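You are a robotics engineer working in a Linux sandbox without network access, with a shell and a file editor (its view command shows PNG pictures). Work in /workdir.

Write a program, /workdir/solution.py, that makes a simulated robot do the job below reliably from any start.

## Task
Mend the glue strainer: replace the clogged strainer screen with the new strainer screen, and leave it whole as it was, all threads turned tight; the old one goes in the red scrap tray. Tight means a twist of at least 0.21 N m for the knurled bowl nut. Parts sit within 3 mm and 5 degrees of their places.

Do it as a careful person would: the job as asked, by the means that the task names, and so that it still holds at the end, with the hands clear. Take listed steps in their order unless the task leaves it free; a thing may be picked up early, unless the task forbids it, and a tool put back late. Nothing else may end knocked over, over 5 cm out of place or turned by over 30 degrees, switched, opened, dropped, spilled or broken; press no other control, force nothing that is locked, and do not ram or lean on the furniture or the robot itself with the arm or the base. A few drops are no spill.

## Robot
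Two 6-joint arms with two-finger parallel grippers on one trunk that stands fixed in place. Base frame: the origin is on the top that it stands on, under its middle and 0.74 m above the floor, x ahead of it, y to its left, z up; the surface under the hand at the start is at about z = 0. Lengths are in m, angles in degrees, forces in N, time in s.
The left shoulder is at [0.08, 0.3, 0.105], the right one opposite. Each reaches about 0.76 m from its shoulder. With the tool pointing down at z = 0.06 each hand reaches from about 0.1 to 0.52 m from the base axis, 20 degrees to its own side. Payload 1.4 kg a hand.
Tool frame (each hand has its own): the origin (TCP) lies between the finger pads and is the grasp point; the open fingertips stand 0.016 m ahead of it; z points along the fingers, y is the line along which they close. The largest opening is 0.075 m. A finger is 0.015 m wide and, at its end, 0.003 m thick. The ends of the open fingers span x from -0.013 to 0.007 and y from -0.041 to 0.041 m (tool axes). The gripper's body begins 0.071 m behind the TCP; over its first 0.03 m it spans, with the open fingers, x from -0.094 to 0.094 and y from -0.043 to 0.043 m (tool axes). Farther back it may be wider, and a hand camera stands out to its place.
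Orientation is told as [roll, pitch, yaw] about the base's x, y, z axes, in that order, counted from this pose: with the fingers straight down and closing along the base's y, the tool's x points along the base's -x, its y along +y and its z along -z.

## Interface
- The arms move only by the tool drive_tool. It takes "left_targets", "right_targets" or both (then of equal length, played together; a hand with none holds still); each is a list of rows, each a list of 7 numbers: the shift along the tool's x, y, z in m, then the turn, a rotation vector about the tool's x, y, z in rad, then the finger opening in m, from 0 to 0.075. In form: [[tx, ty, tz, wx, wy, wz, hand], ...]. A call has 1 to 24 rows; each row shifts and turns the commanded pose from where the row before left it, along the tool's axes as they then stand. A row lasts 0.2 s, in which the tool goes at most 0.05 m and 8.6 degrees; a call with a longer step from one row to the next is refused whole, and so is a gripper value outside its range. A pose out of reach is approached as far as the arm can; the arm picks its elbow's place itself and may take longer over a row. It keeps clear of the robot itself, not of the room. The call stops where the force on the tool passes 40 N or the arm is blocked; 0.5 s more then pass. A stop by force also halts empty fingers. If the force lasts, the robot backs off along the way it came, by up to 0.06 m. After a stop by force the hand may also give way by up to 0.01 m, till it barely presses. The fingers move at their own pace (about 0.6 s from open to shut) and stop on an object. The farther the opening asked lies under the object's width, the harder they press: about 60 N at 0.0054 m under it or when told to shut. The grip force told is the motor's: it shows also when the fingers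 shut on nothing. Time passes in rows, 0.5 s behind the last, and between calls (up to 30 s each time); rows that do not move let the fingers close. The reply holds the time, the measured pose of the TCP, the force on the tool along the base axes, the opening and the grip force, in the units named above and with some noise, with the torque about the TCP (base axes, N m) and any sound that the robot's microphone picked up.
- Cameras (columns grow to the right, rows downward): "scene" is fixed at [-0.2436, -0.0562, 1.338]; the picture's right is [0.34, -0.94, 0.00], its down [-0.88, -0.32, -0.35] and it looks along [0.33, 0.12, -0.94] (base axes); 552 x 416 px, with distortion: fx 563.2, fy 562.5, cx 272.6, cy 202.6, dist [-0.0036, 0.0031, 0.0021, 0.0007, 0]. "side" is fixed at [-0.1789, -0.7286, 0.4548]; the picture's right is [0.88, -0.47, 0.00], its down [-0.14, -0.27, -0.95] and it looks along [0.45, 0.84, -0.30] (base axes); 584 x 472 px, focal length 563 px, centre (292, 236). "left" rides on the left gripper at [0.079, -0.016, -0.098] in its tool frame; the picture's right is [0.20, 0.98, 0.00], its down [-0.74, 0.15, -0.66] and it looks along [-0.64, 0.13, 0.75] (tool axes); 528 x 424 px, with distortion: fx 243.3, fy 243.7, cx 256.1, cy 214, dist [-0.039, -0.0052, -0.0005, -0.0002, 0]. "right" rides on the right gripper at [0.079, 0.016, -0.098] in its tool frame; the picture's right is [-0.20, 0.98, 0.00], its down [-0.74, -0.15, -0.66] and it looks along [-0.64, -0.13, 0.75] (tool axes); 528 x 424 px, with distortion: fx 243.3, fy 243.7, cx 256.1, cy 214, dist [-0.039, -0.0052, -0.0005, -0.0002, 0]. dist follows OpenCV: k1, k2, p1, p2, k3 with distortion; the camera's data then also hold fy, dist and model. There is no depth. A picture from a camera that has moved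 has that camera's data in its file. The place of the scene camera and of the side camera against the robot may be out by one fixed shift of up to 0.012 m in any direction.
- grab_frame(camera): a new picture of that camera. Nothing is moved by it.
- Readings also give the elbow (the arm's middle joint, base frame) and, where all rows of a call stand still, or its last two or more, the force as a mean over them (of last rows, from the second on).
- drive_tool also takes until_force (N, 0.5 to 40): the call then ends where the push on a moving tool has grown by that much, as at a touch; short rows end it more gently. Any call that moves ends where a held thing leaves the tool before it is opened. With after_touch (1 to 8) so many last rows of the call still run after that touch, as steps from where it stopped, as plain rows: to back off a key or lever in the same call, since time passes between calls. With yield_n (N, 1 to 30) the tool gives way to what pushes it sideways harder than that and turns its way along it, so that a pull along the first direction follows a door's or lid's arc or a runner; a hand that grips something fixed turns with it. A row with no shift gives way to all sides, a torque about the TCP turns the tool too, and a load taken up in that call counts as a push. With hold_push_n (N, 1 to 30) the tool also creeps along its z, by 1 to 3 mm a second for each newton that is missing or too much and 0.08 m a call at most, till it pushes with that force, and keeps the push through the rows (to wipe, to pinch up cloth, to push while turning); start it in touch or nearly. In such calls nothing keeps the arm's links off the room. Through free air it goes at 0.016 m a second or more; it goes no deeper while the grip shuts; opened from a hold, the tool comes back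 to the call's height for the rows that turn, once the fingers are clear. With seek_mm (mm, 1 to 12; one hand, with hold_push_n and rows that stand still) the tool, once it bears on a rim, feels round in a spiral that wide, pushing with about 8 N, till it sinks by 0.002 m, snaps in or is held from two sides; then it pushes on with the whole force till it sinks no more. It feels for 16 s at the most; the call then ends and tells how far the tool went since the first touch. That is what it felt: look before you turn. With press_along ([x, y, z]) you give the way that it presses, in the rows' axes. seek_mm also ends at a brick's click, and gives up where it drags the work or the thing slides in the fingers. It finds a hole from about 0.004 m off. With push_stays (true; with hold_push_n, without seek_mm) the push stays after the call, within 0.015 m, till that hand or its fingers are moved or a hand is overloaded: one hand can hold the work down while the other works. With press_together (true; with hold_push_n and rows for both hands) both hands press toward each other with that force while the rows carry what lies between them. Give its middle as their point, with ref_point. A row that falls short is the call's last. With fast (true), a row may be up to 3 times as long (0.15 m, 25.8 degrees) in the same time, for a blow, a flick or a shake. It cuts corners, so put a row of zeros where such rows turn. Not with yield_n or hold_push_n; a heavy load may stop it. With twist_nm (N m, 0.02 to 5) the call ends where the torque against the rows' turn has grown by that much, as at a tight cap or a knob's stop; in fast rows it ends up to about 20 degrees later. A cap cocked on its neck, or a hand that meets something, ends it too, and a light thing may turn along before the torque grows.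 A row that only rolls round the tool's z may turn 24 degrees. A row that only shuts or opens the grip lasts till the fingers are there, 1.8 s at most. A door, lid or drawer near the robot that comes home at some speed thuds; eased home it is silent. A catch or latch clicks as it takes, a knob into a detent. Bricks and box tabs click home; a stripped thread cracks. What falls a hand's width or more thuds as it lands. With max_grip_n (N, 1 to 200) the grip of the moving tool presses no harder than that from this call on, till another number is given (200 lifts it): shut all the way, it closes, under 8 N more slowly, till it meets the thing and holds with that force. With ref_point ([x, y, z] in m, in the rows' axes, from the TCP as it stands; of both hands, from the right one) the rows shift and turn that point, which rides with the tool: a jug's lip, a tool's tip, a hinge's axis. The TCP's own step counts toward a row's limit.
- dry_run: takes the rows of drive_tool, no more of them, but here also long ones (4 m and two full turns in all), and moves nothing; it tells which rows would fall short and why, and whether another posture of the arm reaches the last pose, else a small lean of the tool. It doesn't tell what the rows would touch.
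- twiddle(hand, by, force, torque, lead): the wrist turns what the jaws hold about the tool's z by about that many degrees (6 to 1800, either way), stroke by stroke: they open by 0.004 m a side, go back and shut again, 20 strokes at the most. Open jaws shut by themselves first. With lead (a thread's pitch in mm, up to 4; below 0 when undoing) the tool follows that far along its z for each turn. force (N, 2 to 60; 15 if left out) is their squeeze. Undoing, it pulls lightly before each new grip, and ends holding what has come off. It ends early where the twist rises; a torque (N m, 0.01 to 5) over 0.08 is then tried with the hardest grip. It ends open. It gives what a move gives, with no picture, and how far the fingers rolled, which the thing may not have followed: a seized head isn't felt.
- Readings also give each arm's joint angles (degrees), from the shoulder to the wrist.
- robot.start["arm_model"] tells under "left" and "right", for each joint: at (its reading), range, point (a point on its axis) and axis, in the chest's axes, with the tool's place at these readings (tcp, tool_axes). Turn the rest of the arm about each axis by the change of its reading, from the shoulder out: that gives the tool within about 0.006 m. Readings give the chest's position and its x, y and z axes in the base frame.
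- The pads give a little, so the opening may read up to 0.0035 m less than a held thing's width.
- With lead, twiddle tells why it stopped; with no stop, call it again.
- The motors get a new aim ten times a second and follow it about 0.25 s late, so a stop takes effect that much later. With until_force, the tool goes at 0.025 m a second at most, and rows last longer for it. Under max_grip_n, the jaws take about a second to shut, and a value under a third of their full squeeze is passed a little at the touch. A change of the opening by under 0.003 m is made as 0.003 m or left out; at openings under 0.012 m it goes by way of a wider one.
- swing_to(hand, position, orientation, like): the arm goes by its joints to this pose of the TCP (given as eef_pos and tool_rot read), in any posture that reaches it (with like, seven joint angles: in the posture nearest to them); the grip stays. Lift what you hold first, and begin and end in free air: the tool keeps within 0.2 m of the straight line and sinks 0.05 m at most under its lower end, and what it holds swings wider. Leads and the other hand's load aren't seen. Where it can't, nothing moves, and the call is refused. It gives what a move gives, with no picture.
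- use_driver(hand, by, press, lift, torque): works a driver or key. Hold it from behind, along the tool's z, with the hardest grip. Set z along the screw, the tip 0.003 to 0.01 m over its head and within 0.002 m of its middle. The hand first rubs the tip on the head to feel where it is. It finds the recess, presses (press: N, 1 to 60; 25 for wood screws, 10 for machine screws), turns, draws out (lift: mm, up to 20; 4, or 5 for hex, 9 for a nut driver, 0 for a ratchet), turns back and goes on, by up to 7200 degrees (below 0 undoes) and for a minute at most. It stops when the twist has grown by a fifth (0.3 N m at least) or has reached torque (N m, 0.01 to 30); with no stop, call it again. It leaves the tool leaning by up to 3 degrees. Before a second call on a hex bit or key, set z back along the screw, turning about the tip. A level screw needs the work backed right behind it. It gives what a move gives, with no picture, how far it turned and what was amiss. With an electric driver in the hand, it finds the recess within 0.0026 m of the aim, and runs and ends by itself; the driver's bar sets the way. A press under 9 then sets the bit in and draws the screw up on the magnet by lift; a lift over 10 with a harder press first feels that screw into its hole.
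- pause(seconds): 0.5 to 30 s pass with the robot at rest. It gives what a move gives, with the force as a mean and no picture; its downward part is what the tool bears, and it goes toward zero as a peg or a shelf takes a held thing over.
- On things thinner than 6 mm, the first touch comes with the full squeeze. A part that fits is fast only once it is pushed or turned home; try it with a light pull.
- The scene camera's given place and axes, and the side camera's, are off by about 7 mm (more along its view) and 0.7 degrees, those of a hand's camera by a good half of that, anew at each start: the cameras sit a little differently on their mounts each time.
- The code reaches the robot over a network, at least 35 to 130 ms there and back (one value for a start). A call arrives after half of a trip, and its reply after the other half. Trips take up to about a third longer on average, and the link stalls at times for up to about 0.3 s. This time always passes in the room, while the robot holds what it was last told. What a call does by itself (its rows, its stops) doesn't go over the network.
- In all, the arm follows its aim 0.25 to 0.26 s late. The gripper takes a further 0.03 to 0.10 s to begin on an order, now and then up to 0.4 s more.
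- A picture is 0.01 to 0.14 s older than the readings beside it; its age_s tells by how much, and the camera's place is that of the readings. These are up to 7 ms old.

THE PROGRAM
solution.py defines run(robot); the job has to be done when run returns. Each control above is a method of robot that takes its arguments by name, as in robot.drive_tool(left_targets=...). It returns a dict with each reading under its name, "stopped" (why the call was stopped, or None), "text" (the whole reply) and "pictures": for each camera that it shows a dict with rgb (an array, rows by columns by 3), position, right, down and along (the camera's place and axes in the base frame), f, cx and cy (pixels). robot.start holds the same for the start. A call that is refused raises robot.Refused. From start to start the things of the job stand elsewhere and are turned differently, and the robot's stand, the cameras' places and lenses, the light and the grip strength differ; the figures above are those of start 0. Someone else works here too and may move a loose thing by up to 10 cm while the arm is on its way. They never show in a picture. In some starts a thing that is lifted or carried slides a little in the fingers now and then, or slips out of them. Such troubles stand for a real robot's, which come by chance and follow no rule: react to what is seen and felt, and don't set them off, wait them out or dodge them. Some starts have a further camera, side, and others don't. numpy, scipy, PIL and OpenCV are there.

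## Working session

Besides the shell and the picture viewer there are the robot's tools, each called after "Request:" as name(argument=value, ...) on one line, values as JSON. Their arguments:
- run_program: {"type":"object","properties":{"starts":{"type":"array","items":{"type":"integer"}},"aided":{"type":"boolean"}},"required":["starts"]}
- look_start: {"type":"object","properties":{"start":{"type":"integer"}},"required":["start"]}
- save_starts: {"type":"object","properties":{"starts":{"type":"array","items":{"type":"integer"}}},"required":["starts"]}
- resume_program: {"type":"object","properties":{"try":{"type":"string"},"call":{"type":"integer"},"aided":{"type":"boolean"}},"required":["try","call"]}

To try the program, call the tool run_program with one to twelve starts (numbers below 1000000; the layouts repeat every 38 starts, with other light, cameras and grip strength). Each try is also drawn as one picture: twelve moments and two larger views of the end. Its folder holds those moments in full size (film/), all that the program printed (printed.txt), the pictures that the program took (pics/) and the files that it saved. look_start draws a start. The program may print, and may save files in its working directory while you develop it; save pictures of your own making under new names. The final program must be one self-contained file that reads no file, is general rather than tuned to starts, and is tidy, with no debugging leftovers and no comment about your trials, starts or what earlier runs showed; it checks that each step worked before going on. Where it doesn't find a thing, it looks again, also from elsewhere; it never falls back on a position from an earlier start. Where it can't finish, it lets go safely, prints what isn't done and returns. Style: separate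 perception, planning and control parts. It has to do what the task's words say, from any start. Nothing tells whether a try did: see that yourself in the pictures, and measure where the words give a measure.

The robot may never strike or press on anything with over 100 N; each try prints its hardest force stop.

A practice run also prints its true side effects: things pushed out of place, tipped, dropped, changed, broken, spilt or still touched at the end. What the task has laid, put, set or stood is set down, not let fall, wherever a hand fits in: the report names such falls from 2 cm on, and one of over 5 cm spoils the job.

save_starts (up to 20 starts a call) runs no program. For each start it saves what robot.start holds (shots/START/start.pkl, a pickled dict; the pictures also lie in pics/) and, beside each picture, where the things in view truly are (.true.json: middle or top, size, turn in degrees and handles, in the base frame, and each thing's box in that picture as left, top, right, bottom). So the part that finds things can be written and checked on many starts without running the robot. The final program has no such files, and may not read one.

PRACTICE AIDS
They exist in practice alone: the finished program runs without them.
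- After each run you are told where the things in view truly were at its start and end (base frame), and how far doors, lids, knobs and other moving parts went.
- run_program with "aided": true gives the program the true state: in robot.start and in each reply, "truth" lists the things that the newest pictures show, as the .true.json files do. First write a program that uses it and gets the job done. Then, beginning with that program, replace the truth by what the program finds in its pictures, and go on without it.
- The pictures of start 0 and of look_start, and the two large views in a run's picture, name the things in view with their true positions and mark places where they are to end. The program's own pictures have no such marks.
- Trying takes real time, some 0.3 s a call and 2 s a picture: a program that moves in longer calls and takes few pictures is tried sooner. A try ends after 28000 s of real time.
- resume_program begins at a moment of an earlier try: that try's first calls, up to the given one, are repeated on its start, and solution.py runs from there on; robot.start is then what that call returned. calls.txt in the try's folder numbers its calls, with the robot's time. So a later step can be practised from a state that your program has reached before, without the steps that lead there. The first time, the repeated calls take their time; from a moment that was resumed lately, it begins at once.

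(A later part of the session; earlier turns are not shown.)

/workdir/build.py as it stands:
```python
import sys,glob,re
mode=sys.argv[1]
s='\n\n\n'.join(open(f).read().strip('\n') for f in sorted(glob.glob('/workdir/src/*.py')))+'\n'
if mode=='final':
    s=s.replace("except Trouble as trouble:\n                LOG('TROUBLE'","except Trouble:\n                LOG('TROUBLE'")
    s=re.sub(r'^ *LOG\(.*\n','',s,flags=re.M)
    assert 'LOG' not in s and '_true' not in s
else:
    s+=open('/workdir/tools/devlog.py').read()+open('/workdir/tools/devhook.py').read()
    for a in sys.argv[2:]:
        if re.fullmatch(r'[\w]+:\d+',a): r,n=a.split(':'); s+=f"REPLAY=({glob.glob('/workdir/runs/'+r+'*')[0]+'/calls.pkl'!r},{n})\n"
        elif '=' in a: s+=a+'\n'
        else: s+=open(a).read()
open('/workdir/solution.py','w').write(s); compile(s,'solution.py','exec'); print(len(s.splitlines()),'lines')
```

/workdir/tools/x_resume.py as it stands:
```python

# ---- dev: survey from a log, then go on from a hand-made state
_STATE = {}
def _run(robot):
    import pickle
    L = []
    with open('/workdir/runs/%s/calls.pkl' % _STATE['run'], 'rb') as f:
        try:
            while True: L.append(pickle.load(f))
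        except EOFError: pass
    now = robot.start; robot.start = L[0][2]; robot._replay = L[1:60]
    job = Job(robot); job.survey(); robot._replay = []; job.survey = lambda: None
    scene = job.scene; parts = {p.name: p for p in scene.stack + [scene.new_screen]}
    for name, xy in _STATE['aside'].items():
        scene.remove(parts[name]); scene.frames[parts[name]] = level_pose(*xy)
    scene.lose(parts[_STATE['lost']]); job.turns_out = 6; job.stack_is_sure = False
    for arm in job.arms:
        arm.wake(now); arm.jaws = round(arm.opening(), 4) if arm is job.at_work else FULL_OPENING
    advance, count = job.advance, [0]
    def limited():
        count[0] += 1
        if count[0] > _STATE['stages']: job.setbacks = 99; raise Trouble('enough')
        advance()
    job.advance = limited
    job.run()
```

```bash
cd /workdir && cat src/00_head.py src/21_things.py src/22_model.py
```

```text
"""Replace the clogged screen of the glue strainer and close the strainer again.

The file has five parts: geometry (poses, arms, the things of the job), perception
(finding those things in pictures), planning (grips and free paths), control (moving
one arm) and the task, which uses the others step by step.
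Lengths are in m and angles in rad. A pose is a 4 x 4 matrix in the base frame.
"""
import copy
from contextlib import suppress
from dataclasses import dataclass, replace
from functools import partial

import cv2
import numpy as np
from scipy import ndimage
from scipy.sparse.csgraph import dijkstra
from scipy.spatial.transform import Rotation

MM = 0.001
DEG = np.pi / 180
UP = np.array([0.0, 0.0, 1.0])
SIDES = ("left", "right")


class Trouble(Exception):
    """A step did not work out."""


# ---- what the things look like

BOWL_TINGE = 0.04       # how much more "glassy" the bowl's wall makes what is behind it


@dataclass
class Looks:
    """How to know a thing in a picture."""
    outline: object         # gives the Outline for an eye in the thing's frame
    colour: object          # tells for a view and poses how well the colours agree, up to about 1
    middle: np.ndarray      # a point that has to be in sight
    faint: float = 0.0      # how much its faint edges have to make up for a weak colour


def eyes_in(frames, view):
    return carry(inverse(frames), view.eye()[None])[..., 0, :]


def spots(*rows):
    """A colour test from rows of (colour, points that have it, weight). Points out of sight count little."""
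    def test(view, frames):
        total = 0
        for colour, points, weight in rows:
            pixels = view.pixels(carry(frames, points))
            in_sight = np.maximum(view.at(view.open, pixels).mean(-1), 0.5)
            total = total + weight * view.at(view.map(colour), pixels).mean(-1) / in_sight
        return total
    return test


def ring(radius, height, count=8):
    return arc(radius, height, 0.0, np.pi, count, "any").points


def frame_of_points(half_x, half_y, height):
    """Points round a level rectangle."""
    return box_outline(UP, half_x, half_y, height, height, 5, "any").points


def part_outline(part, eye, count=36):
    """A part's silhouette, the rim and the hole of the end that shows, and what is seen through the bowl."""
    shape, radius = part.shape(), part.radius
    eye = carry(inverse(shape), eye[..., None, :])[..., 0, :]
    (middle, half), above, below = facing(eye, radius), eye[..., 2] > part.height, eye[..., 2] < 0
    pieces = [drum_outline(eye, radius, part.hub, part.height, count, part.tint, "any" if part.is_clear() else None)]
    for rim, end, shows in ((part.height, part.height, above), (part.hub, 0, below)):
        if shows.any():
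            pieces.append(arc(radius, rim, middle, half, count // 2, "any", 0.5 * shows * (half > 0.3)))
        if shows.any() and (end or not part.is_clear()):
            pieces.append(arc(part.hole, end, middle, np.pi, int(count * part.hole / radius) + 2,
                              "dark" if part.tint in ("brass", "any") else "any", shows))
    if part.hub and below.any():
        pieces.append(arc(HUB_RADIUS, 0, middle, np.pi, count // 4, "any", 0.5 * below))
    if part.is_clear():
        pieces += [arc(radius - BOWL_WALL, 0, middle, np.pi, count, "any", 0.5),
                   arc(radius, part.height - BOWL_TOP, middle, half, count // 2, "any", 0.5 * (half > 0.3))]
    return Outline.join(pieces).moved(shape)


def part_colour(part, view, frames):
    """How well the colours just inside and outside a part's silhouette suit it."""
    frames = frames @ part.shape()
    eyes = eyes_in(frames, view)
    rim = drum_outline(eyes, part.radius, part.hub, part.height, 12, "any")
    centre = view.pixels(carry(frames, np.outer([part.hub + part.height], UP) / 2))
    spokes = view.pixels(carry(frames, rim.points)) - centre
    inner, outer = centre + 0.75 * spokes, centre + 1.3 * spokes
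    weight = rim.weight[..., 0] * view.at(view.open, inner)

    def at(colour, pixels):
        return view.at(view.map(colour), pixels)

    def step(colour):
        return (at(colour, inner) - at(colour, outer)) * view.at(view.open, outer)

    def mean(values):
        return (values * weight).sum(-1) / np.maximum(weight.sum(-1), 0.6 * rim.weight.sum((-2, -1)))

    if part.is_clear():
        tinged = np.clip(2 - 2 * np.abs(step("glassy") / BOWL_TINGE - 1), -0.3, 1)
        gleams = np.where(rim.points[..., 2] == part.height, 0.8 * ramp(step("level"), 0, 0.1), -1)
        return 0.65 * mean(np.maximum(tinged, gleams))
    if part.tint == "any":
        tinted = -mean(at("coloured", inner))
    else:
        tinted = mean(at(part.tint, inner) - 0.7 * at(part.tint, outer))
    if part.tint in ("red", "blue"):
        return tinted
    end = np.multiply.outer(part.height * (eyes[..., 2] > 0), UP)[..., None, :]
    hole, wall = (at("level", view.pixels(carry(frames, ring(radius, 0) + end))).mean(-1)
                  for radius in (part.hole / 2, part.hole + 2 * MM))
    dark_hole = ramp(wall - hole, 0.1, 0.9) * (np.abs(eyes[..., 2] - part.height / 2) > part.height / 2)
    if part.tint == "brass":
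        return 0.75 * tinted + 0.35 * dark_hole
    lighter = mean(np.clip(step("level") / 0.15, -1, 1))
    return tinted + 0.7 * np.maximum(dark_hole, lighter * part.lies())


def part_looks(part):
    return Looks(partial(part_outline, part), partial(part_colour, part), part.top() * UP, 0.6 * part.is_clear())


def foot_outline(eye):
    """The strainer's blue plate, the block on it and the two brass fittings."""
    pieces = [box_outline(eye, 44 * MM, 58.3 * MM, 0, 8.4 * MM, 24, "blue"),
              box_outline(eye, 33.6 * MM, 35.9 * MM, 8.4 * MM, 39.9 * MM, 12, "not blue")]
    radius, end = 6.2 * MM, 69.2 * MM
    for side in (-1, 1):
        frame = pose(24.2 * MM * UP, turn([-side * np.pi / 2, 0, 0]))
        local = carry(inverse(frame), eye[..., None, :])[..., 0, :]
        rim = facing(local, radius)[0] + np.pi * (local[..., 2] > end)
        pieces += [flanks(local, radius, 48 * MM, end, 6, "brass").moved(frame),
                   arc(radius, end, rim, 1.0, 4, "brass").moved(frame)]
    return pieces


def seated_outline(part, eye):
    """A part on the stud, in the strainer's frame."""
    return part_outline(part, eye - part.seat * UP).moved(pose(part.seat * UP))


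def strainer_outline(eye, stack):
    """The strainer with the given parts on its stud."""
    plate, block, *fittings = foot_outline(eye)
    _, body, pipes, *above = STRAINER.body
    above += [part.body[0].moved(pose(part.seat * UP)) for part in stack]
    pieces = [plate.behind([body, pipes] + above, eye), block.behind([pipes] + above, eye)]
    pieces += [piece.behind([body] + above, eye) for piece in fittings]
    for x, y in ((1, 1), (1, -1), (-1, 1), (-1, -1)):
        at = np.array([x * 34.9, y * 49.9, 0]) * MM
        bolt = drum_outline(eye - at, 4.3 * MM, 8.4 * MM, 10 * MM, 6, "not blue").moved(pose(at))
        pieces.append(bolt.behind([body, pipes] + above, eye))
    names, far = [part.name for part in stack], facing(eye, STUD_RADIUS)[0] + np.pi
    if "nut" in names:
        pieces.append(seated_outline(stack[-1], eye))
    else:
        foot = max([0.056] + [part.seat + part.height + 0.003 for part in stack])
        if foot < 0.120:
            pieces.append(flanks(eye, 3.6 * MM, foot, 0.124, int((0.124 - foot) / 0.004), "any"))
        pieces += [flanks(eye, 3.85 * MM, max(foot, 0.130), 0.143, 6, "any"),
                   arc(2.6 * MM, STUD_TOP, far, 1.0, 6, "any")]
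    if "bowl" not in names:
        pieces.append(arc(28.5 * MM, 47.4 * MM, far, 1.3, 16, "dark", 0.5).behind(above[1:], eye))
    return Outline.join(pieces)


def strainer_looks():
    """The whole strainer from afar."""
    def outline(eye):
        return Outline.join(foot_outline(eye)[:1] + [drum_outline(eye, 16 * MM, 0.138, 0.151, 18, "brass")])

    fittings = np.array([(0, y, 0.028) for y in (-0.064, -0.052, 0.052, 0.064)])
    return Looks(outline, spots(("blue", frame_of_points(0.040, 0.053, 0.008), 1.5),
                                ("blue", frame_of_points(0.056, 0.070, 0), -1), ("brass", fittings, 0.5),
                                ("brass", ring(0.010, 0.151), 0.5), ("coloured", ring(0.022, 0.060), -0.3)),
                 0.04 * UP)


def tray_looks():
    half_x, half_y = TRAY_HALF
    inside = np.vstack([frame_of_points(half_x - 0.005, half_y - 0.005, TRAY_HEIGHT),
                        frame_of_points(half_x / 2, half_y / 2, TRAY_HEIGHT / 2)])
    return Looks(lambda eye: box_outline(eye, half_x, half_y, 0, TRAY_HEIGHT, 12, "red"),
                 spots(("red", inside, 1), ("red", frame_of_points(half_x + 0.018, half_y + 0.018, 0.015), -1)),
                 TRAY_HEIGHT * UP)


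def leaflet_looks():
    """The board's edges and the coloured drawings on it."""
    def on_board(*places):
        spread = [(0, y + dy, z + dz) for y, z in places for dy, dz in ((-8, 0), (8, 0), (0, -5), (0, 5))]
        return carry(LEAFLET_BOARD, np.array(spread) * MM)

    corners = np.array([(0, y * LEAFLET_HALF_WIDTH, z * LEAFLET_LENGTH) for y, z in ((1, 0), (-1, 0), (-1, 1), (1, 1))])
    edges = Outline.join([segment(a, b, unit(corners.mean(0) - (a + b) / 2), 20, "light")
                          for a, b in zip(corners, np.roll(corners, 1, 0))]).moved(LEAFLET_BOARD)
    blue = on_board((-53, 214), (-88, 263), (-128, 90), (-189, 90), (-128, 49), (-189, 49), (-60, 28), (140, 158))
    blank = on_board(*[(y, z) for y in (190, 85, -10, -115) for z in (60, 225)], (-100, 290), (-170, 290))
    colour = spots(("blue", blue, 1), ("red", on_board((150, 78), (116, 127)), 0.5),
                   ("brass", on_board((49, 78), (13, 128)), 0.5), ("coloured", blank, -0.3))
    return Looks(lambda eye: edges, colour, LEAFLET_BOARD[:3, 2] * LEAFLET_LENGTH / 3)


def looks_of(thing):
    if isinstance(thing, Part):
        return part_looks(thing)
    return {STRAINER: strainer_looks, TRAY: tray_looks, LEAFLET: leaflet_looks}[thing]()


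def robot_feet_outline(eye, chains):
    """The plates on which the arms stand, and the foot of the mast."""
    plates = [box_outline(eye - [*chain.base, 0], 0.035, 0.100, 0, 0.002, 24, "dark").moved(pose((*chain.base, 0)))
              for chain in chains]
    return Outline.join(plates + [drum_outline(eye, 0.05, 0, 0.045, 30, "any")])


# The outlines of the right hand's fingers as its camera sees them, each from the outer edge of
# its root over the tip to the inner edge, in mm from the finger's face. The left hand mirrors them.
FINGER_EDGES = {-1: [(5.0, -23.8, -63.7), (7.7, -20.9, -49.9), (7.5, -6.1, -14.0), (7.3, -1.7, 13.0),
                     (4.8, -0.5, 15.8), (-6.3, 0.0, 14.5), (-53.8, -2.9, -36.3)],
                1: [(6.0, 24.4, -61.7), (6.2, 24.4, -53.8), (6.9, 6.5, -12.7), (7.5, 1.5, 12.9),
                    (4.7, -0.1, 16.1), (-8.3, -0.7, 12.7), (-61.3, 2.8, -46.5)]}


def finger_corners(side, opening):
    mirror = [1, -1 if side == "left" else 1, 1]
    return [(np.array(edge) * MM + [0, sign * opening / 2, 0]) * mirror for sign, edge in FINGER_EDGES.items()]


def fingers_outline(side, opening):
    pieces = []
    for corners in finger_corners(side, opening):
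        middle = corners[[1, 2, 5, 6]].mean(0)
        pieces += [segment(a, b, unit(middle - (a + b) / 2), count, "dark")
                   for a, b, count in zip(corners, corners[1:], (3, 12, 8, 2, 3, 14))]
    return Outline.join(pieces)


# ---- where an arm truly is

class ArmModel:
    """How an arm truly stands, and where its camera sits, given what its motors read.

    The unknowns are fitted to pictures of the arm's own fingers and of the strainer: the joints'
    offsets and their sag under load, nudges of the camera's mount and of the arm's foot, and the
    strainer's turn.
    """
    OFFSET, SAG, MOUNT, FOOT, YAW = slice(0, 6), slice(6, 12), slice(12, 18), slice(18, 24), 24
    SPREAD = np.r_[[2 * DEG] * 6, [0.001, 0.04, 0.05, 0.07, 0.15, 0.001], [4 * MM] * 3, [0.4 * DEG] * 3,
                   [3 * MM, 3 * MM, 3 * MM, 0.4 * DEG, 0.7 * DEG, 0.1 * DEG], 0.7 * DEG]
    UNEXPLAINED = np.array([0.4 * MM] * 3 + [0.15 * DEG] * 3)

    def __init__(self, start, side):
        self.side, self.chain = side, Chain(start, side)
        self.mount = inverse(self.chain.tool) @ View(start["pictures"][side]).given
        self.values, self.covariance = 0 * self.SPREAD, np.diag(self.SPREAD ** 2)
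        self.anchor = np.eye(4)     # the strainer as first found
        self.sightings = []
        self.body = self.chain      # the chain where it truly stands

    def strainer(self, values):
        return self.anchor @ level_pose(0.0, 0.0, values[..., self.YAW])

    def foot(self, values):
        foot = pose((*self.chain.base, 0))
        return nudge(foot, values[..., self.FOOT]) @ inverse(foot)

    def error(self, q, values):
        return values[..., self.OFFSET] + values[..., self.SAG] * self.chain.levers(q)

    def true_joints(self, read):
        return read + self.error(read, self.values)

    def read_joints(self, q):
        return q - self.error(q - self.error(q, self.values), self.values)

    def true_mount(self, values=None):
        return nudge(self.mount, (self.values if values is None else values)[..., self.MOUNT])

    def camera(self, read):
        return self.body.forward(self.true_joints(read)) @ self.true_mount()

    def predict(self, read, values):
        """The camera's pose from the strainer at these readings, or from the tool if there are none."""
        if read is None:
            return self.true_mount(values)
        tool = self.foot(values) @ self.chain.forward(read + self.error(read, values))
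        return inverse(self.strainer(values)) @ tool @ self.true_mount(values)

    def shift(self, read, frame, believed, values):
        """The nudge from a fitted frame to where the unknowns put the thing, for a camera at `believed`."""
        return step_between(frame, believed @ inverse(self.predict(read, values)))

    def trials(self):
        return self.values + 1e-6 * np.eye(len(self.values) + 1, len(self.values), -1)

    def doubt(self, read, frame, believed):
        """The covariance of the pose in which the strainer, or the tool, will show."""
        shifts = self.shift(read, frame, believed, self.trials())
        rates = (shifts[1:] - shifts[0]).T / 1e-6
        return rates @ self.covariance @ rates.T + np.diag(2 * self.UNEXPLAINED) ** 2

    def note(self, read, fit, believed):
        """Learn from a fit of the strainer, or of the fingers if `read` is None."""
        loose = fit.rates * self.UNEXPLAINED * (0.3 if read is None else 1)
        soften = np.linalg.inv(np.linalg.cholesky(np.eye(6) + loose @ loose.T))
        self.sightings.append((read, fit.frame, believed, soften @ fit.rates, soften @ fit.misses))
        for _ in range(2):
            trials = self.trials()
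            rows = [trials / self.SPREAD]
            for *sighting, rates, misses in self.sightings:
                off = self.shift(*sighting, trials) @ rates.T - misses
                rows.append(off / np.sqrt(1 + off[0] @ off[0] / 25))
            off = np.hstack(rows)
            rates = (off[1:] - off[0]).T / 1e-6
            self.covariance = np.linalg.inv(rates.T @ rates)
            self.values = self.values - self.covariance @ rates.T @ off[0]
        self.correct()

    def correct(self, motion=np.eye(4)):
        """Let the arm stand where the unknowns say, moved by what a picture has shown to be left."""
        self.body = self.chain.moved(motion @ self.foot(self.values))


def learn_fingers(model, view, opening):
    """Fit the camera's mount to where a picture shows the fingers."""
    outline, start = fingers_outline(model.side, opening), np.eye(4)
    view.frame = model.true_mount()
    if not model.sightings:
        shifts = pose(np.mgrid[-15:16:1.5, -15:16:1.5, -15:16:1.5].reshape(3, -1).T * MM)
        start = shifts[likeness(view, outline.moved(shifts), 1.5).argmax()]
    fit = fit_outline(view, lambda _: outline, start, model.doubt(None, start, view.frame), (4, 3, 2))
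    if fit.matched > 0.55:
        model.note(None, fit, view.frame)


def search_strainer(view, expected, doubt, stack):
    """The strainer's pose where the camera may be centimetres and degrees off: first its foot, then its lean.

    The uppermost part that shows well helps to tell the lean, though it may have some play on the stud.
    """
    def outline_from(eye):
        helpers = [part for part in stack if not part.is_clear()][-1:]
        return Outline.join([strainer_outline(eye, stack)]
                            + [seated_outline(part, eye) for part in helpers if part.name != "nut"])

    outline = outline_from(eyes_in(expected, view))
    low, high = (outline.part((outline.weight[:, 0] > 0) & ((outline.points[:, 2] > 0.06) == up))
                 for up in (False, True))
    steps = np.mgrid[-33:34:3, -45:46:3, -24:25:8, 0:1, 0:1, -8:9:4].reshape(6, -1).T * np.repeat([MM, DEG], 3)
    leans = np.mgrid[0:1, 0:1, 0:1, -9:9.1:0.75, -9:9.1:0.75, 0:1].reshape(6, -1).T * DEG
    feet, fits = nudge(expected, steps), [fit_outline(view, outline_from, expected, doubt, (6, 4, 3, 2))]
    merit = batched(lambda some: likeness(view, low.moved(some), 1.5), feet)
    for foot in peaks(feet, merit, 8, ring(0.06, 0, 4), 7 * MM):
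        frames = nudge(foot, leans)
        start = frames[likeness(view, high.moved(frames), 1.5).argmax()]
        fits.append(fit_outline(view, outline_from, start, [0.01, 0.01, 0.015, 0.04, 0.04, 0.06], (6, 5, 4, 3, 2)))
    return max(fits, key=lambda fit: fit.matched * fit.in_sight).frame


def learn_strainer(model, view, read, stack):
    """Improve the model from a hand's picture of the strainer. Returns whether the picture showed it."""
    model.correct()
    view.frame, expected = model.camera(read), model.strainer(model.values)
    doubt = model.doubt(read, expected, view.frame)
    fit_from = partial(fit_outline, view, partial(strainer_outline, stack=stack))
    if np.trace(doubt[:3, :3]) > (3 * MM) ** 2:
        fit, needed = fit_from(search_strainer(view, expected, doubt, stack), model.UNEXPLAINED, (2,)), 0.68
    else:
        fit, needed = fit_from(expected, doubt, (6, 4, 3, 2)), 0.58
    LOG('strainer', fit=fit, expected=expected)
    if fit.matched < needed or fit.in_sight < 0.4:
        return False
    model.note(read, fit, view.frame)
    seen_from = model.strainer(model.values) @ inverse(fit.frame) @ view.frame
    model.correct(seen_from @ inverse(model.camera(read)))
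    view.frame = seen_from
    return True
```

Request:
resume_program(try="026_start104", call=121, aided=true)

```text
start 104: the program ran to its end; ended at 328 s after 39 calls; force stops 0; side effects: none; picture: runs/027_start104/film.png
truly, at the start (base frame, m): new strainer screen middle [0.188, 0.149, 0.031], turned 156.0 degrees; blue screen retainer middle [0.17, 0.05, 0.11], turned -90.0 degrees; clear strainer bowl middle [0.17, 0.05, 0.083], turned -90.0 degrees; red sealing collar middle [0.17, 0.05, 0.128], turned -90.0 degrees; knurled bowl nut middle [0.17, 0.05, 0.142], turned -90.0 degrees; clogged strainer screen middle [0.17, 0.05, 0.073], turned -90.0 degrees; red scrap tray inside top [0.178, -0.116, 0.004], turned -44.0 degrees; leaflet middle [0.478, -0.045, 0.133], turned -85.0 degrees; red scrap tray middle [0.178, -0.116, 0.015], turned -44.0 degrees; ink cartridge middle [0.77, -0.05, 0.098], turned -90.0 degrees
truly, at the end (base frame, m): new strainer screen middle [0.188, 0.149, 0.031], turned 156.0 degrees; blue screen retainer middle [0.17, 0.05, 0.11], turned -90.0 degrees; clear strainer bowl middle [0.42, 0.261, 0.041], turned -29.0 degrees; red sealing collar middle [0.313, 0.22, 0.005], turned 7.0 degrees; knurled bowl nut middle [0.296, 0.054, 0.009], turned 11.0 degrees; clogged strainer screen middle [0.17, 0.05, 0.073], turned -90.0 degrees; red scrap tray inside top [0.178, -0.116, 0.004], turned -44.0 degrees; red scrap tray middle [0.178, -0.116, 0.015], turned -44.0 degrees
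Stopped: enough. Not done: the clogged screen is not in the scrap tray; the new screen is  | troubles 1
```

View /workdir/runs/027_start104/film.png

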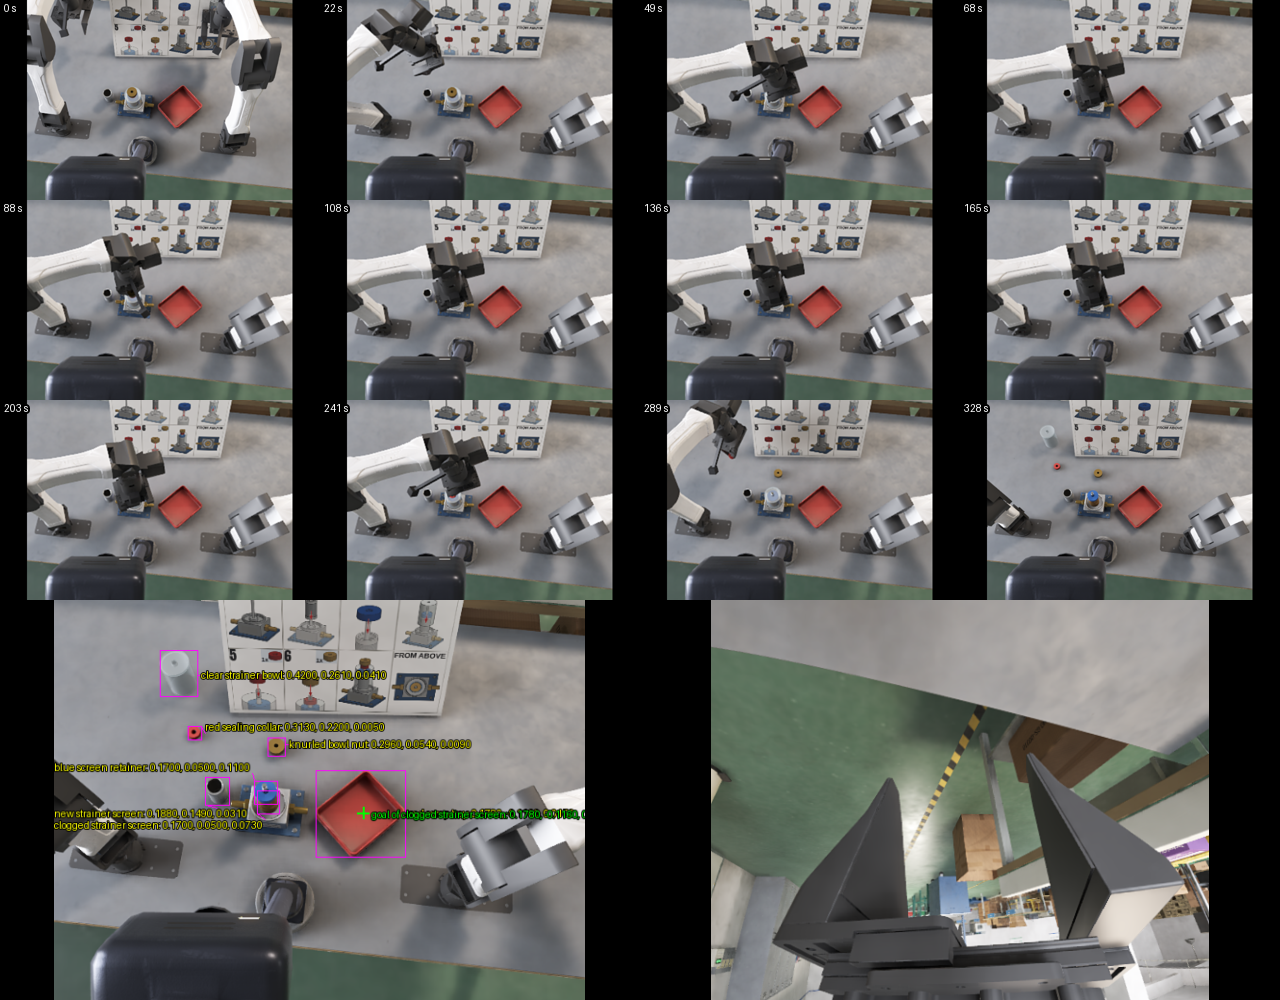

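```bash
cd /workdir && sed -n 305,475p src/50_task.py; python tools/brief.py 027; cat runs/027_start104/printed.txt | tail
```

```text
        headings, room = best_headings(self.work_space(arm, part, on_stud), place, in_hand, hover_height(on_stud),
                                       arm.chain.bearing(place)[:, None] + HEADINGS)
        return headings[0], room[0]

    def grips(self, part, play):
        """For each arm and lean, the grip on a part that leaves most room."""
        askew, on_stud, opening = self.scene.askew(part), part in self.scene.stack, opening_for(part, play)
        frame = inverse(askew) @ self.scene.frame(part)
        for arm in self.arms:
            space, place = self.work_space(arm, part, on_stud, opening), place_of(frame)
            for tilt, headings in ways_to_grip(part, frame, arm.chain.bearing(place)):
                for pitch in filter(sees_stud, PITCHES) if on_stud else PITCHES:
                    in_hand = grip_of(part.tilted(tilt), pitch)
                    heading, room = best_headings(space, place[None], in_hand, hover_height(on_stud),
                                                  headings[None], askew)
                    tool = tool_for(place, heading[0], in_hand)
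                    yield Grip(arm, part, tilt, in_hand, heading[0], opening, room[0], tool)

    def merit(self, grip, goal):
        """How good a grip is, in m of room; much less if it does not get the part on toward its goal."""
        held, room = grip.part.tilted(grip.tilt), min(grip.room, AMPLE)
        awkward = abs(pitch_of(grip.in_hand) - held.pitch)
        onward = AMPLE if goal is ASIDE else self.heading_at(grip.arm, held, grip.in_hand, goal)[1]
        righter = next(put_tilts(held, grip.in_hand, np.array([5 * DEG])), held.tilt)
        if onward >= ENOUGH:
            worth = min(room, onward) - 0.02 * awkward
        elif goal is STUD_SEAT and abs(resting_tilt(righter)) < abs(held.tilt):
            worth = room - 0.05 * abs(righter - resting_tilt(righter))
        else:
            worth = room - 0.02 * awkward - 0.04
        tries = sum(map(grip.resembles, self.grips_tried))
        return worth - 0.008 * (grip.arm is not self.arms[0]) - 0.005 * tries ** 3

    def choose_grip(self, part, goal):
        """The best grip with room to take the part; where it is tight, with the fingers less open."""
        for play, room in ((10 * MM, 2 * ENOUGH), (6 * MM, ENOUGH), (4 * MM, -ENOUGH)):
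            grips = [grip for grip in self.grips(part, play) if grip.room > room]
            if grips:
                grip = max(grips, key=partial(self.merit, goal=goal))
                self.grips_tried.append(grip)
                LOG('grip', part=part.name, side=grip.arm.side, room=grip.room, play=play, tilt=grip.tilt / DEG, pitch=pitch_of(grip.in_hand) / DEG, heading=wrap(grip.heading - grip.arm.chain.bearing(place_of(self.scene.frame(part)))) / DEG)
                return grip
        raise Trouble(f"there is no room to take the {part.name}")

    def check_stack(self):
        """Make sure that the uppermost part on the stud is there, and see how it sits."""
        scene = self.scene
        for part in scene.stack[-1:]:
            frame = self.pose_on_stud(part)
            if frame is None:
                scene.lose(part)
                raise Trouble(f"the {part.name} is not on the stud")
            if part in scene.unseated or (frame[2, 3] > part.seat + 4 * MM and part is not self.nut):
                scene.unseated[part] = frame
        self.stack_is_sure = True

    def take(self, part, goal):
        """Take a part off the stud or up from the top."""
        self.watch()
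        grip = self.choose_grip(part, goal)
        self.calibrate(grip.arm)
        grip.arm.set_jaws(grip.opening)
        if part in self.scene.stack:
            self.take_off(grip)
        else:
            self.pick_up(grip)
        self.dropped.discard(part)
        self.puts_tried = 0

    def shut_on(self, arm, part, frame):
        """Shut the fingers on a part whose frame has this pose; they bring it to their middle."""
        arm.set_jaws(0, part.squeeze)
        if not arm.holds(part):
            raise Trouble(f"the fingers missed the {part.name}")
        in_hand = inverse(arm.tool()) @ frame
        in_hand = in_hand @ level_pose(0.0, 0.0, -np.arctan2(in_hand[1, 0], in_hand[1, 1]))
        grip_point = carry(inverse(in_hand), GRIP_POINT[None])[0]
        arm.load, arm.in_hand = part, in_hand @ pose([0, grip_point[1], 0])

    def take_off(self, grip):
        arm, part = grip.arm, grip.part
        askew, frame = self.scene.askew(part), self.scene.frame(part)
        (x, y, seat), leans = place_of(inverse(askew) @ frame), askew[2, 2] < np.cos(2 * DEG)

        def upright(height):
            return tool_for(np.array([x, y, height]), grip.heading, grip.in_hand)

        self.come_over(arm, upright(hover_height(True) + 0.012 * part.is_flat()))
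        self.look(arm, at_stud=True)
        if part is self.nut and not leans:
            self.unscrew(grip)
        else:
            if leans:
                arm.slide(askew @ upright(seat + part.height - part.reach + 0.015))
            arm.slide(askew @ upright(seat + 8 * MM))
            self.look(arm, at_stud=True)
            arm.close_in(askew @ upright(seat))
            arm.settle(askew @ upright(seat), 1.2 * MM)
            self.shut_on(arm, part, frame)
            if leans:
                arm.slide(upright(seat + 5 * MM), 0.004)
        self.scene.remove(part)
        self.way_back = upright(hover_height(True))
        self.back_out(arm, 0.008)
        self.look(arm)

    def pick_up(self, grip):
        arm, part, frames = grip.arm, grip.part, self.scene.frames
        x, y, z = place_of(frames[part])
        part.tilt, frames[part] = grip.tilt, level_pose(x, y, grip.heading, z)

        def grasp(height=0.0):
            return raised(frames[part], height) @ inverse(grip.in_hand)

        def check_place(within):
            was = frames[part]
            if part in self.look_down(arm)[1]:
                self.scene.lose(part)
                raise Trouble(f"the {part.name} is not where it was")
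            if apart(frames[part], was) > within:
                raise Trouble(f"the {part.name} has been moved")

        above = clear_height(part, grip.in_hand)
        self.come_over(arm, grasp(above))
        check_place(20 * MM)
        room = self.work_space(arm, part, False, grip.opening).room(np.array([grasp(above), grasp()]))
        if room < min(grip.room, 2 * ENOUGH) - 4 * MM:
            raise Trouble(f"there is no room to take the {part.name}")
        arm.close_in(grasp(part.top() + 0.014 - tip_height(grip.in_hand)), 0.012)
        check_place(8 * MM)
        arm.close_in(grasp(3 * MM))
        arm.close_in(grasp())
        self.shut_on(arm, part, frames[part])
        self.way_back = grasp(hover_height(False))
        self.scene.remove(part)
        self.back_out(arm)
        self.look(arm)

    # ---- letting go

    def let_go(self, arm):
        arm.set_jaws(opening_for(arm.load))
        arm.load = None

    def lower(self, arm, place, heading):
        """Bring the load down till the top bears it."""
        def holding(height):
            return tool_for(place + height * UP, heading, arm.in_hand)

        arm.close_in(holding(10 * MM), 0.012)
        arm.close_in(holding(-PRESS), 0.004)
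        for deeper in (2, 3, 4):
            if self.load_height(arm) < place[2] - (deeper - 2) * PRESS - 2 * MM:
                arm.slide(holding(-deeper * PRESS), 0.004)
        LOG('down', arm=arm)
        if not -3 * PRESS < self.load_height(arm) - place[2] < 9 * MM:
            self.scene.obstacles.append(drum(0.03, 0, 0.02, *place[:2]))
            raise Trouble(f"the {arm.load.name} finds no level place to rest on")

    def set_down(self, arm, place, heading, in_tray=False):
        part, scene = arm.load, self.scene
        self.come_over(arm, tool_for(place + (hover_height(False) - place[2]) * UP, heading, arm.in_hand))
        seen, _ = self.look_down(arm)
        if in_tray:
            if TRAY not in seen:
                self.way_back = None
                self.find(TRAY, arm.tool())
            if TRAY not in seen or np.linalg.norm(self.goal_place(part, SCRAP) - place) > 0.02:
                raise Trouble("the tray is not where it was")
            place = self.goal_place(part, SCRAP)
        space = self.space(arm, opening_for(part), load=part_spheres(part, arm.in_hand))
== 027_start104 ['Stopped: enough. Not done: the clogged screen is not in the scrap tray; the new screen is ']  63 324.0 
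   29 found collar tilt 0 at [176 70 124 ] yaw -0 true [178 70 129] y-80 t0
   56 !! enough < bowl aside
Stopped: enough. Not done: the clogged screen is not in the scrap tray; the new screen is  | troubles 1
```

```bash
cd /workdir && python build.py dev tools/x_resume.py "_STATE.update(run='026_start102',aside=dict(nut=(0.313,0.205),collar=(0.24,0.053),bowl=(0.33,0.324)),lost='retainer',stages=5)"
```

```text
2680 lines
```

Request:
resume_program(try="026_start102", call=178, aided=true)

```text
start 102: the program ran to its end; ended at 439 s after 42 calls; force stops 0; side effects: none; picture: runs/028_start102/film.png
truly, at the start (base frame, m): new strainer screen middle [0.151, 0.132, 0.031], turned -47.0 degrees; blue screen retainer middle [0.17, 0.05, 0.11], turned -90.0 degrees; clear strainer bowl middle [0.17, 0.05, 0.083], turned -90.0 degrees; red sealing collar middle [0.17, 0.05, 0.128], turned -90.0 degrees; knurled bowl nut middle [0.17, 0.05, 0.142], turned -90.0 degrees; clogged strainer screen middle [0.17, 0.05, 0.073], turned -90.0 degrees; red scrap tray inside top [0.197, -0.127, 0.004], turned 57.0 degrees; leaflet middle [0.462, -0.08, 0.133], turned -78.0 degrees; red scrap tray middle [0.197, -0.127, 0.015], turned 57.0 degrees; ink cartridge middle [0.77, -0.1, 0.098], turned -90.0 degrees; ink cartridge middle [0.77, -0.05, 0.098], turned -90.0 degrees
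truly, at the end (base frame, m): new strainer screen middle [0.151, 0.132, 0.031], turned -47.0 degrees; blue screen retainer middle [0.416, 0.236, 0.006], turned -31.0 degrees; clear strainer bowl middle [0.33, 0.324, 0.041], turned -49.0 degrees; red sealing collar middle [0.24, 0.053, 0.005], turned -100.0 degrees; knurled bowl nut middle [0.313, 0.205, 0.009], turned 6.0 degrees; clogged strainer screen middle [0.197, -0.128, 0.035], turned -86.0 degrees; red scrap tray inside top [0.197, -0.127, 0.004], turned 57.0 degrees; red scrap tray middle [0.197, -0.127, 0.015], turned 57.0 degrees
Stopped: enough. Not done: the new screen is not in its place; the retainer is not in its  | troubles 1
```

```bash
cd /workdir && python tools/brief.py 028; ls runs | tail -3
```

```text
== 028_start102 ['Stopped: enough. Not done: the new screen is not in its place; the retainer is not in its ']  65 430.6 
   29 found retainer tilt 0 at [169 49 137] yaw 0 true [170 53 144] y-95 t36
   65 !! enough < clogged screen into the tray
026_start114
027_start104
028_start102
```

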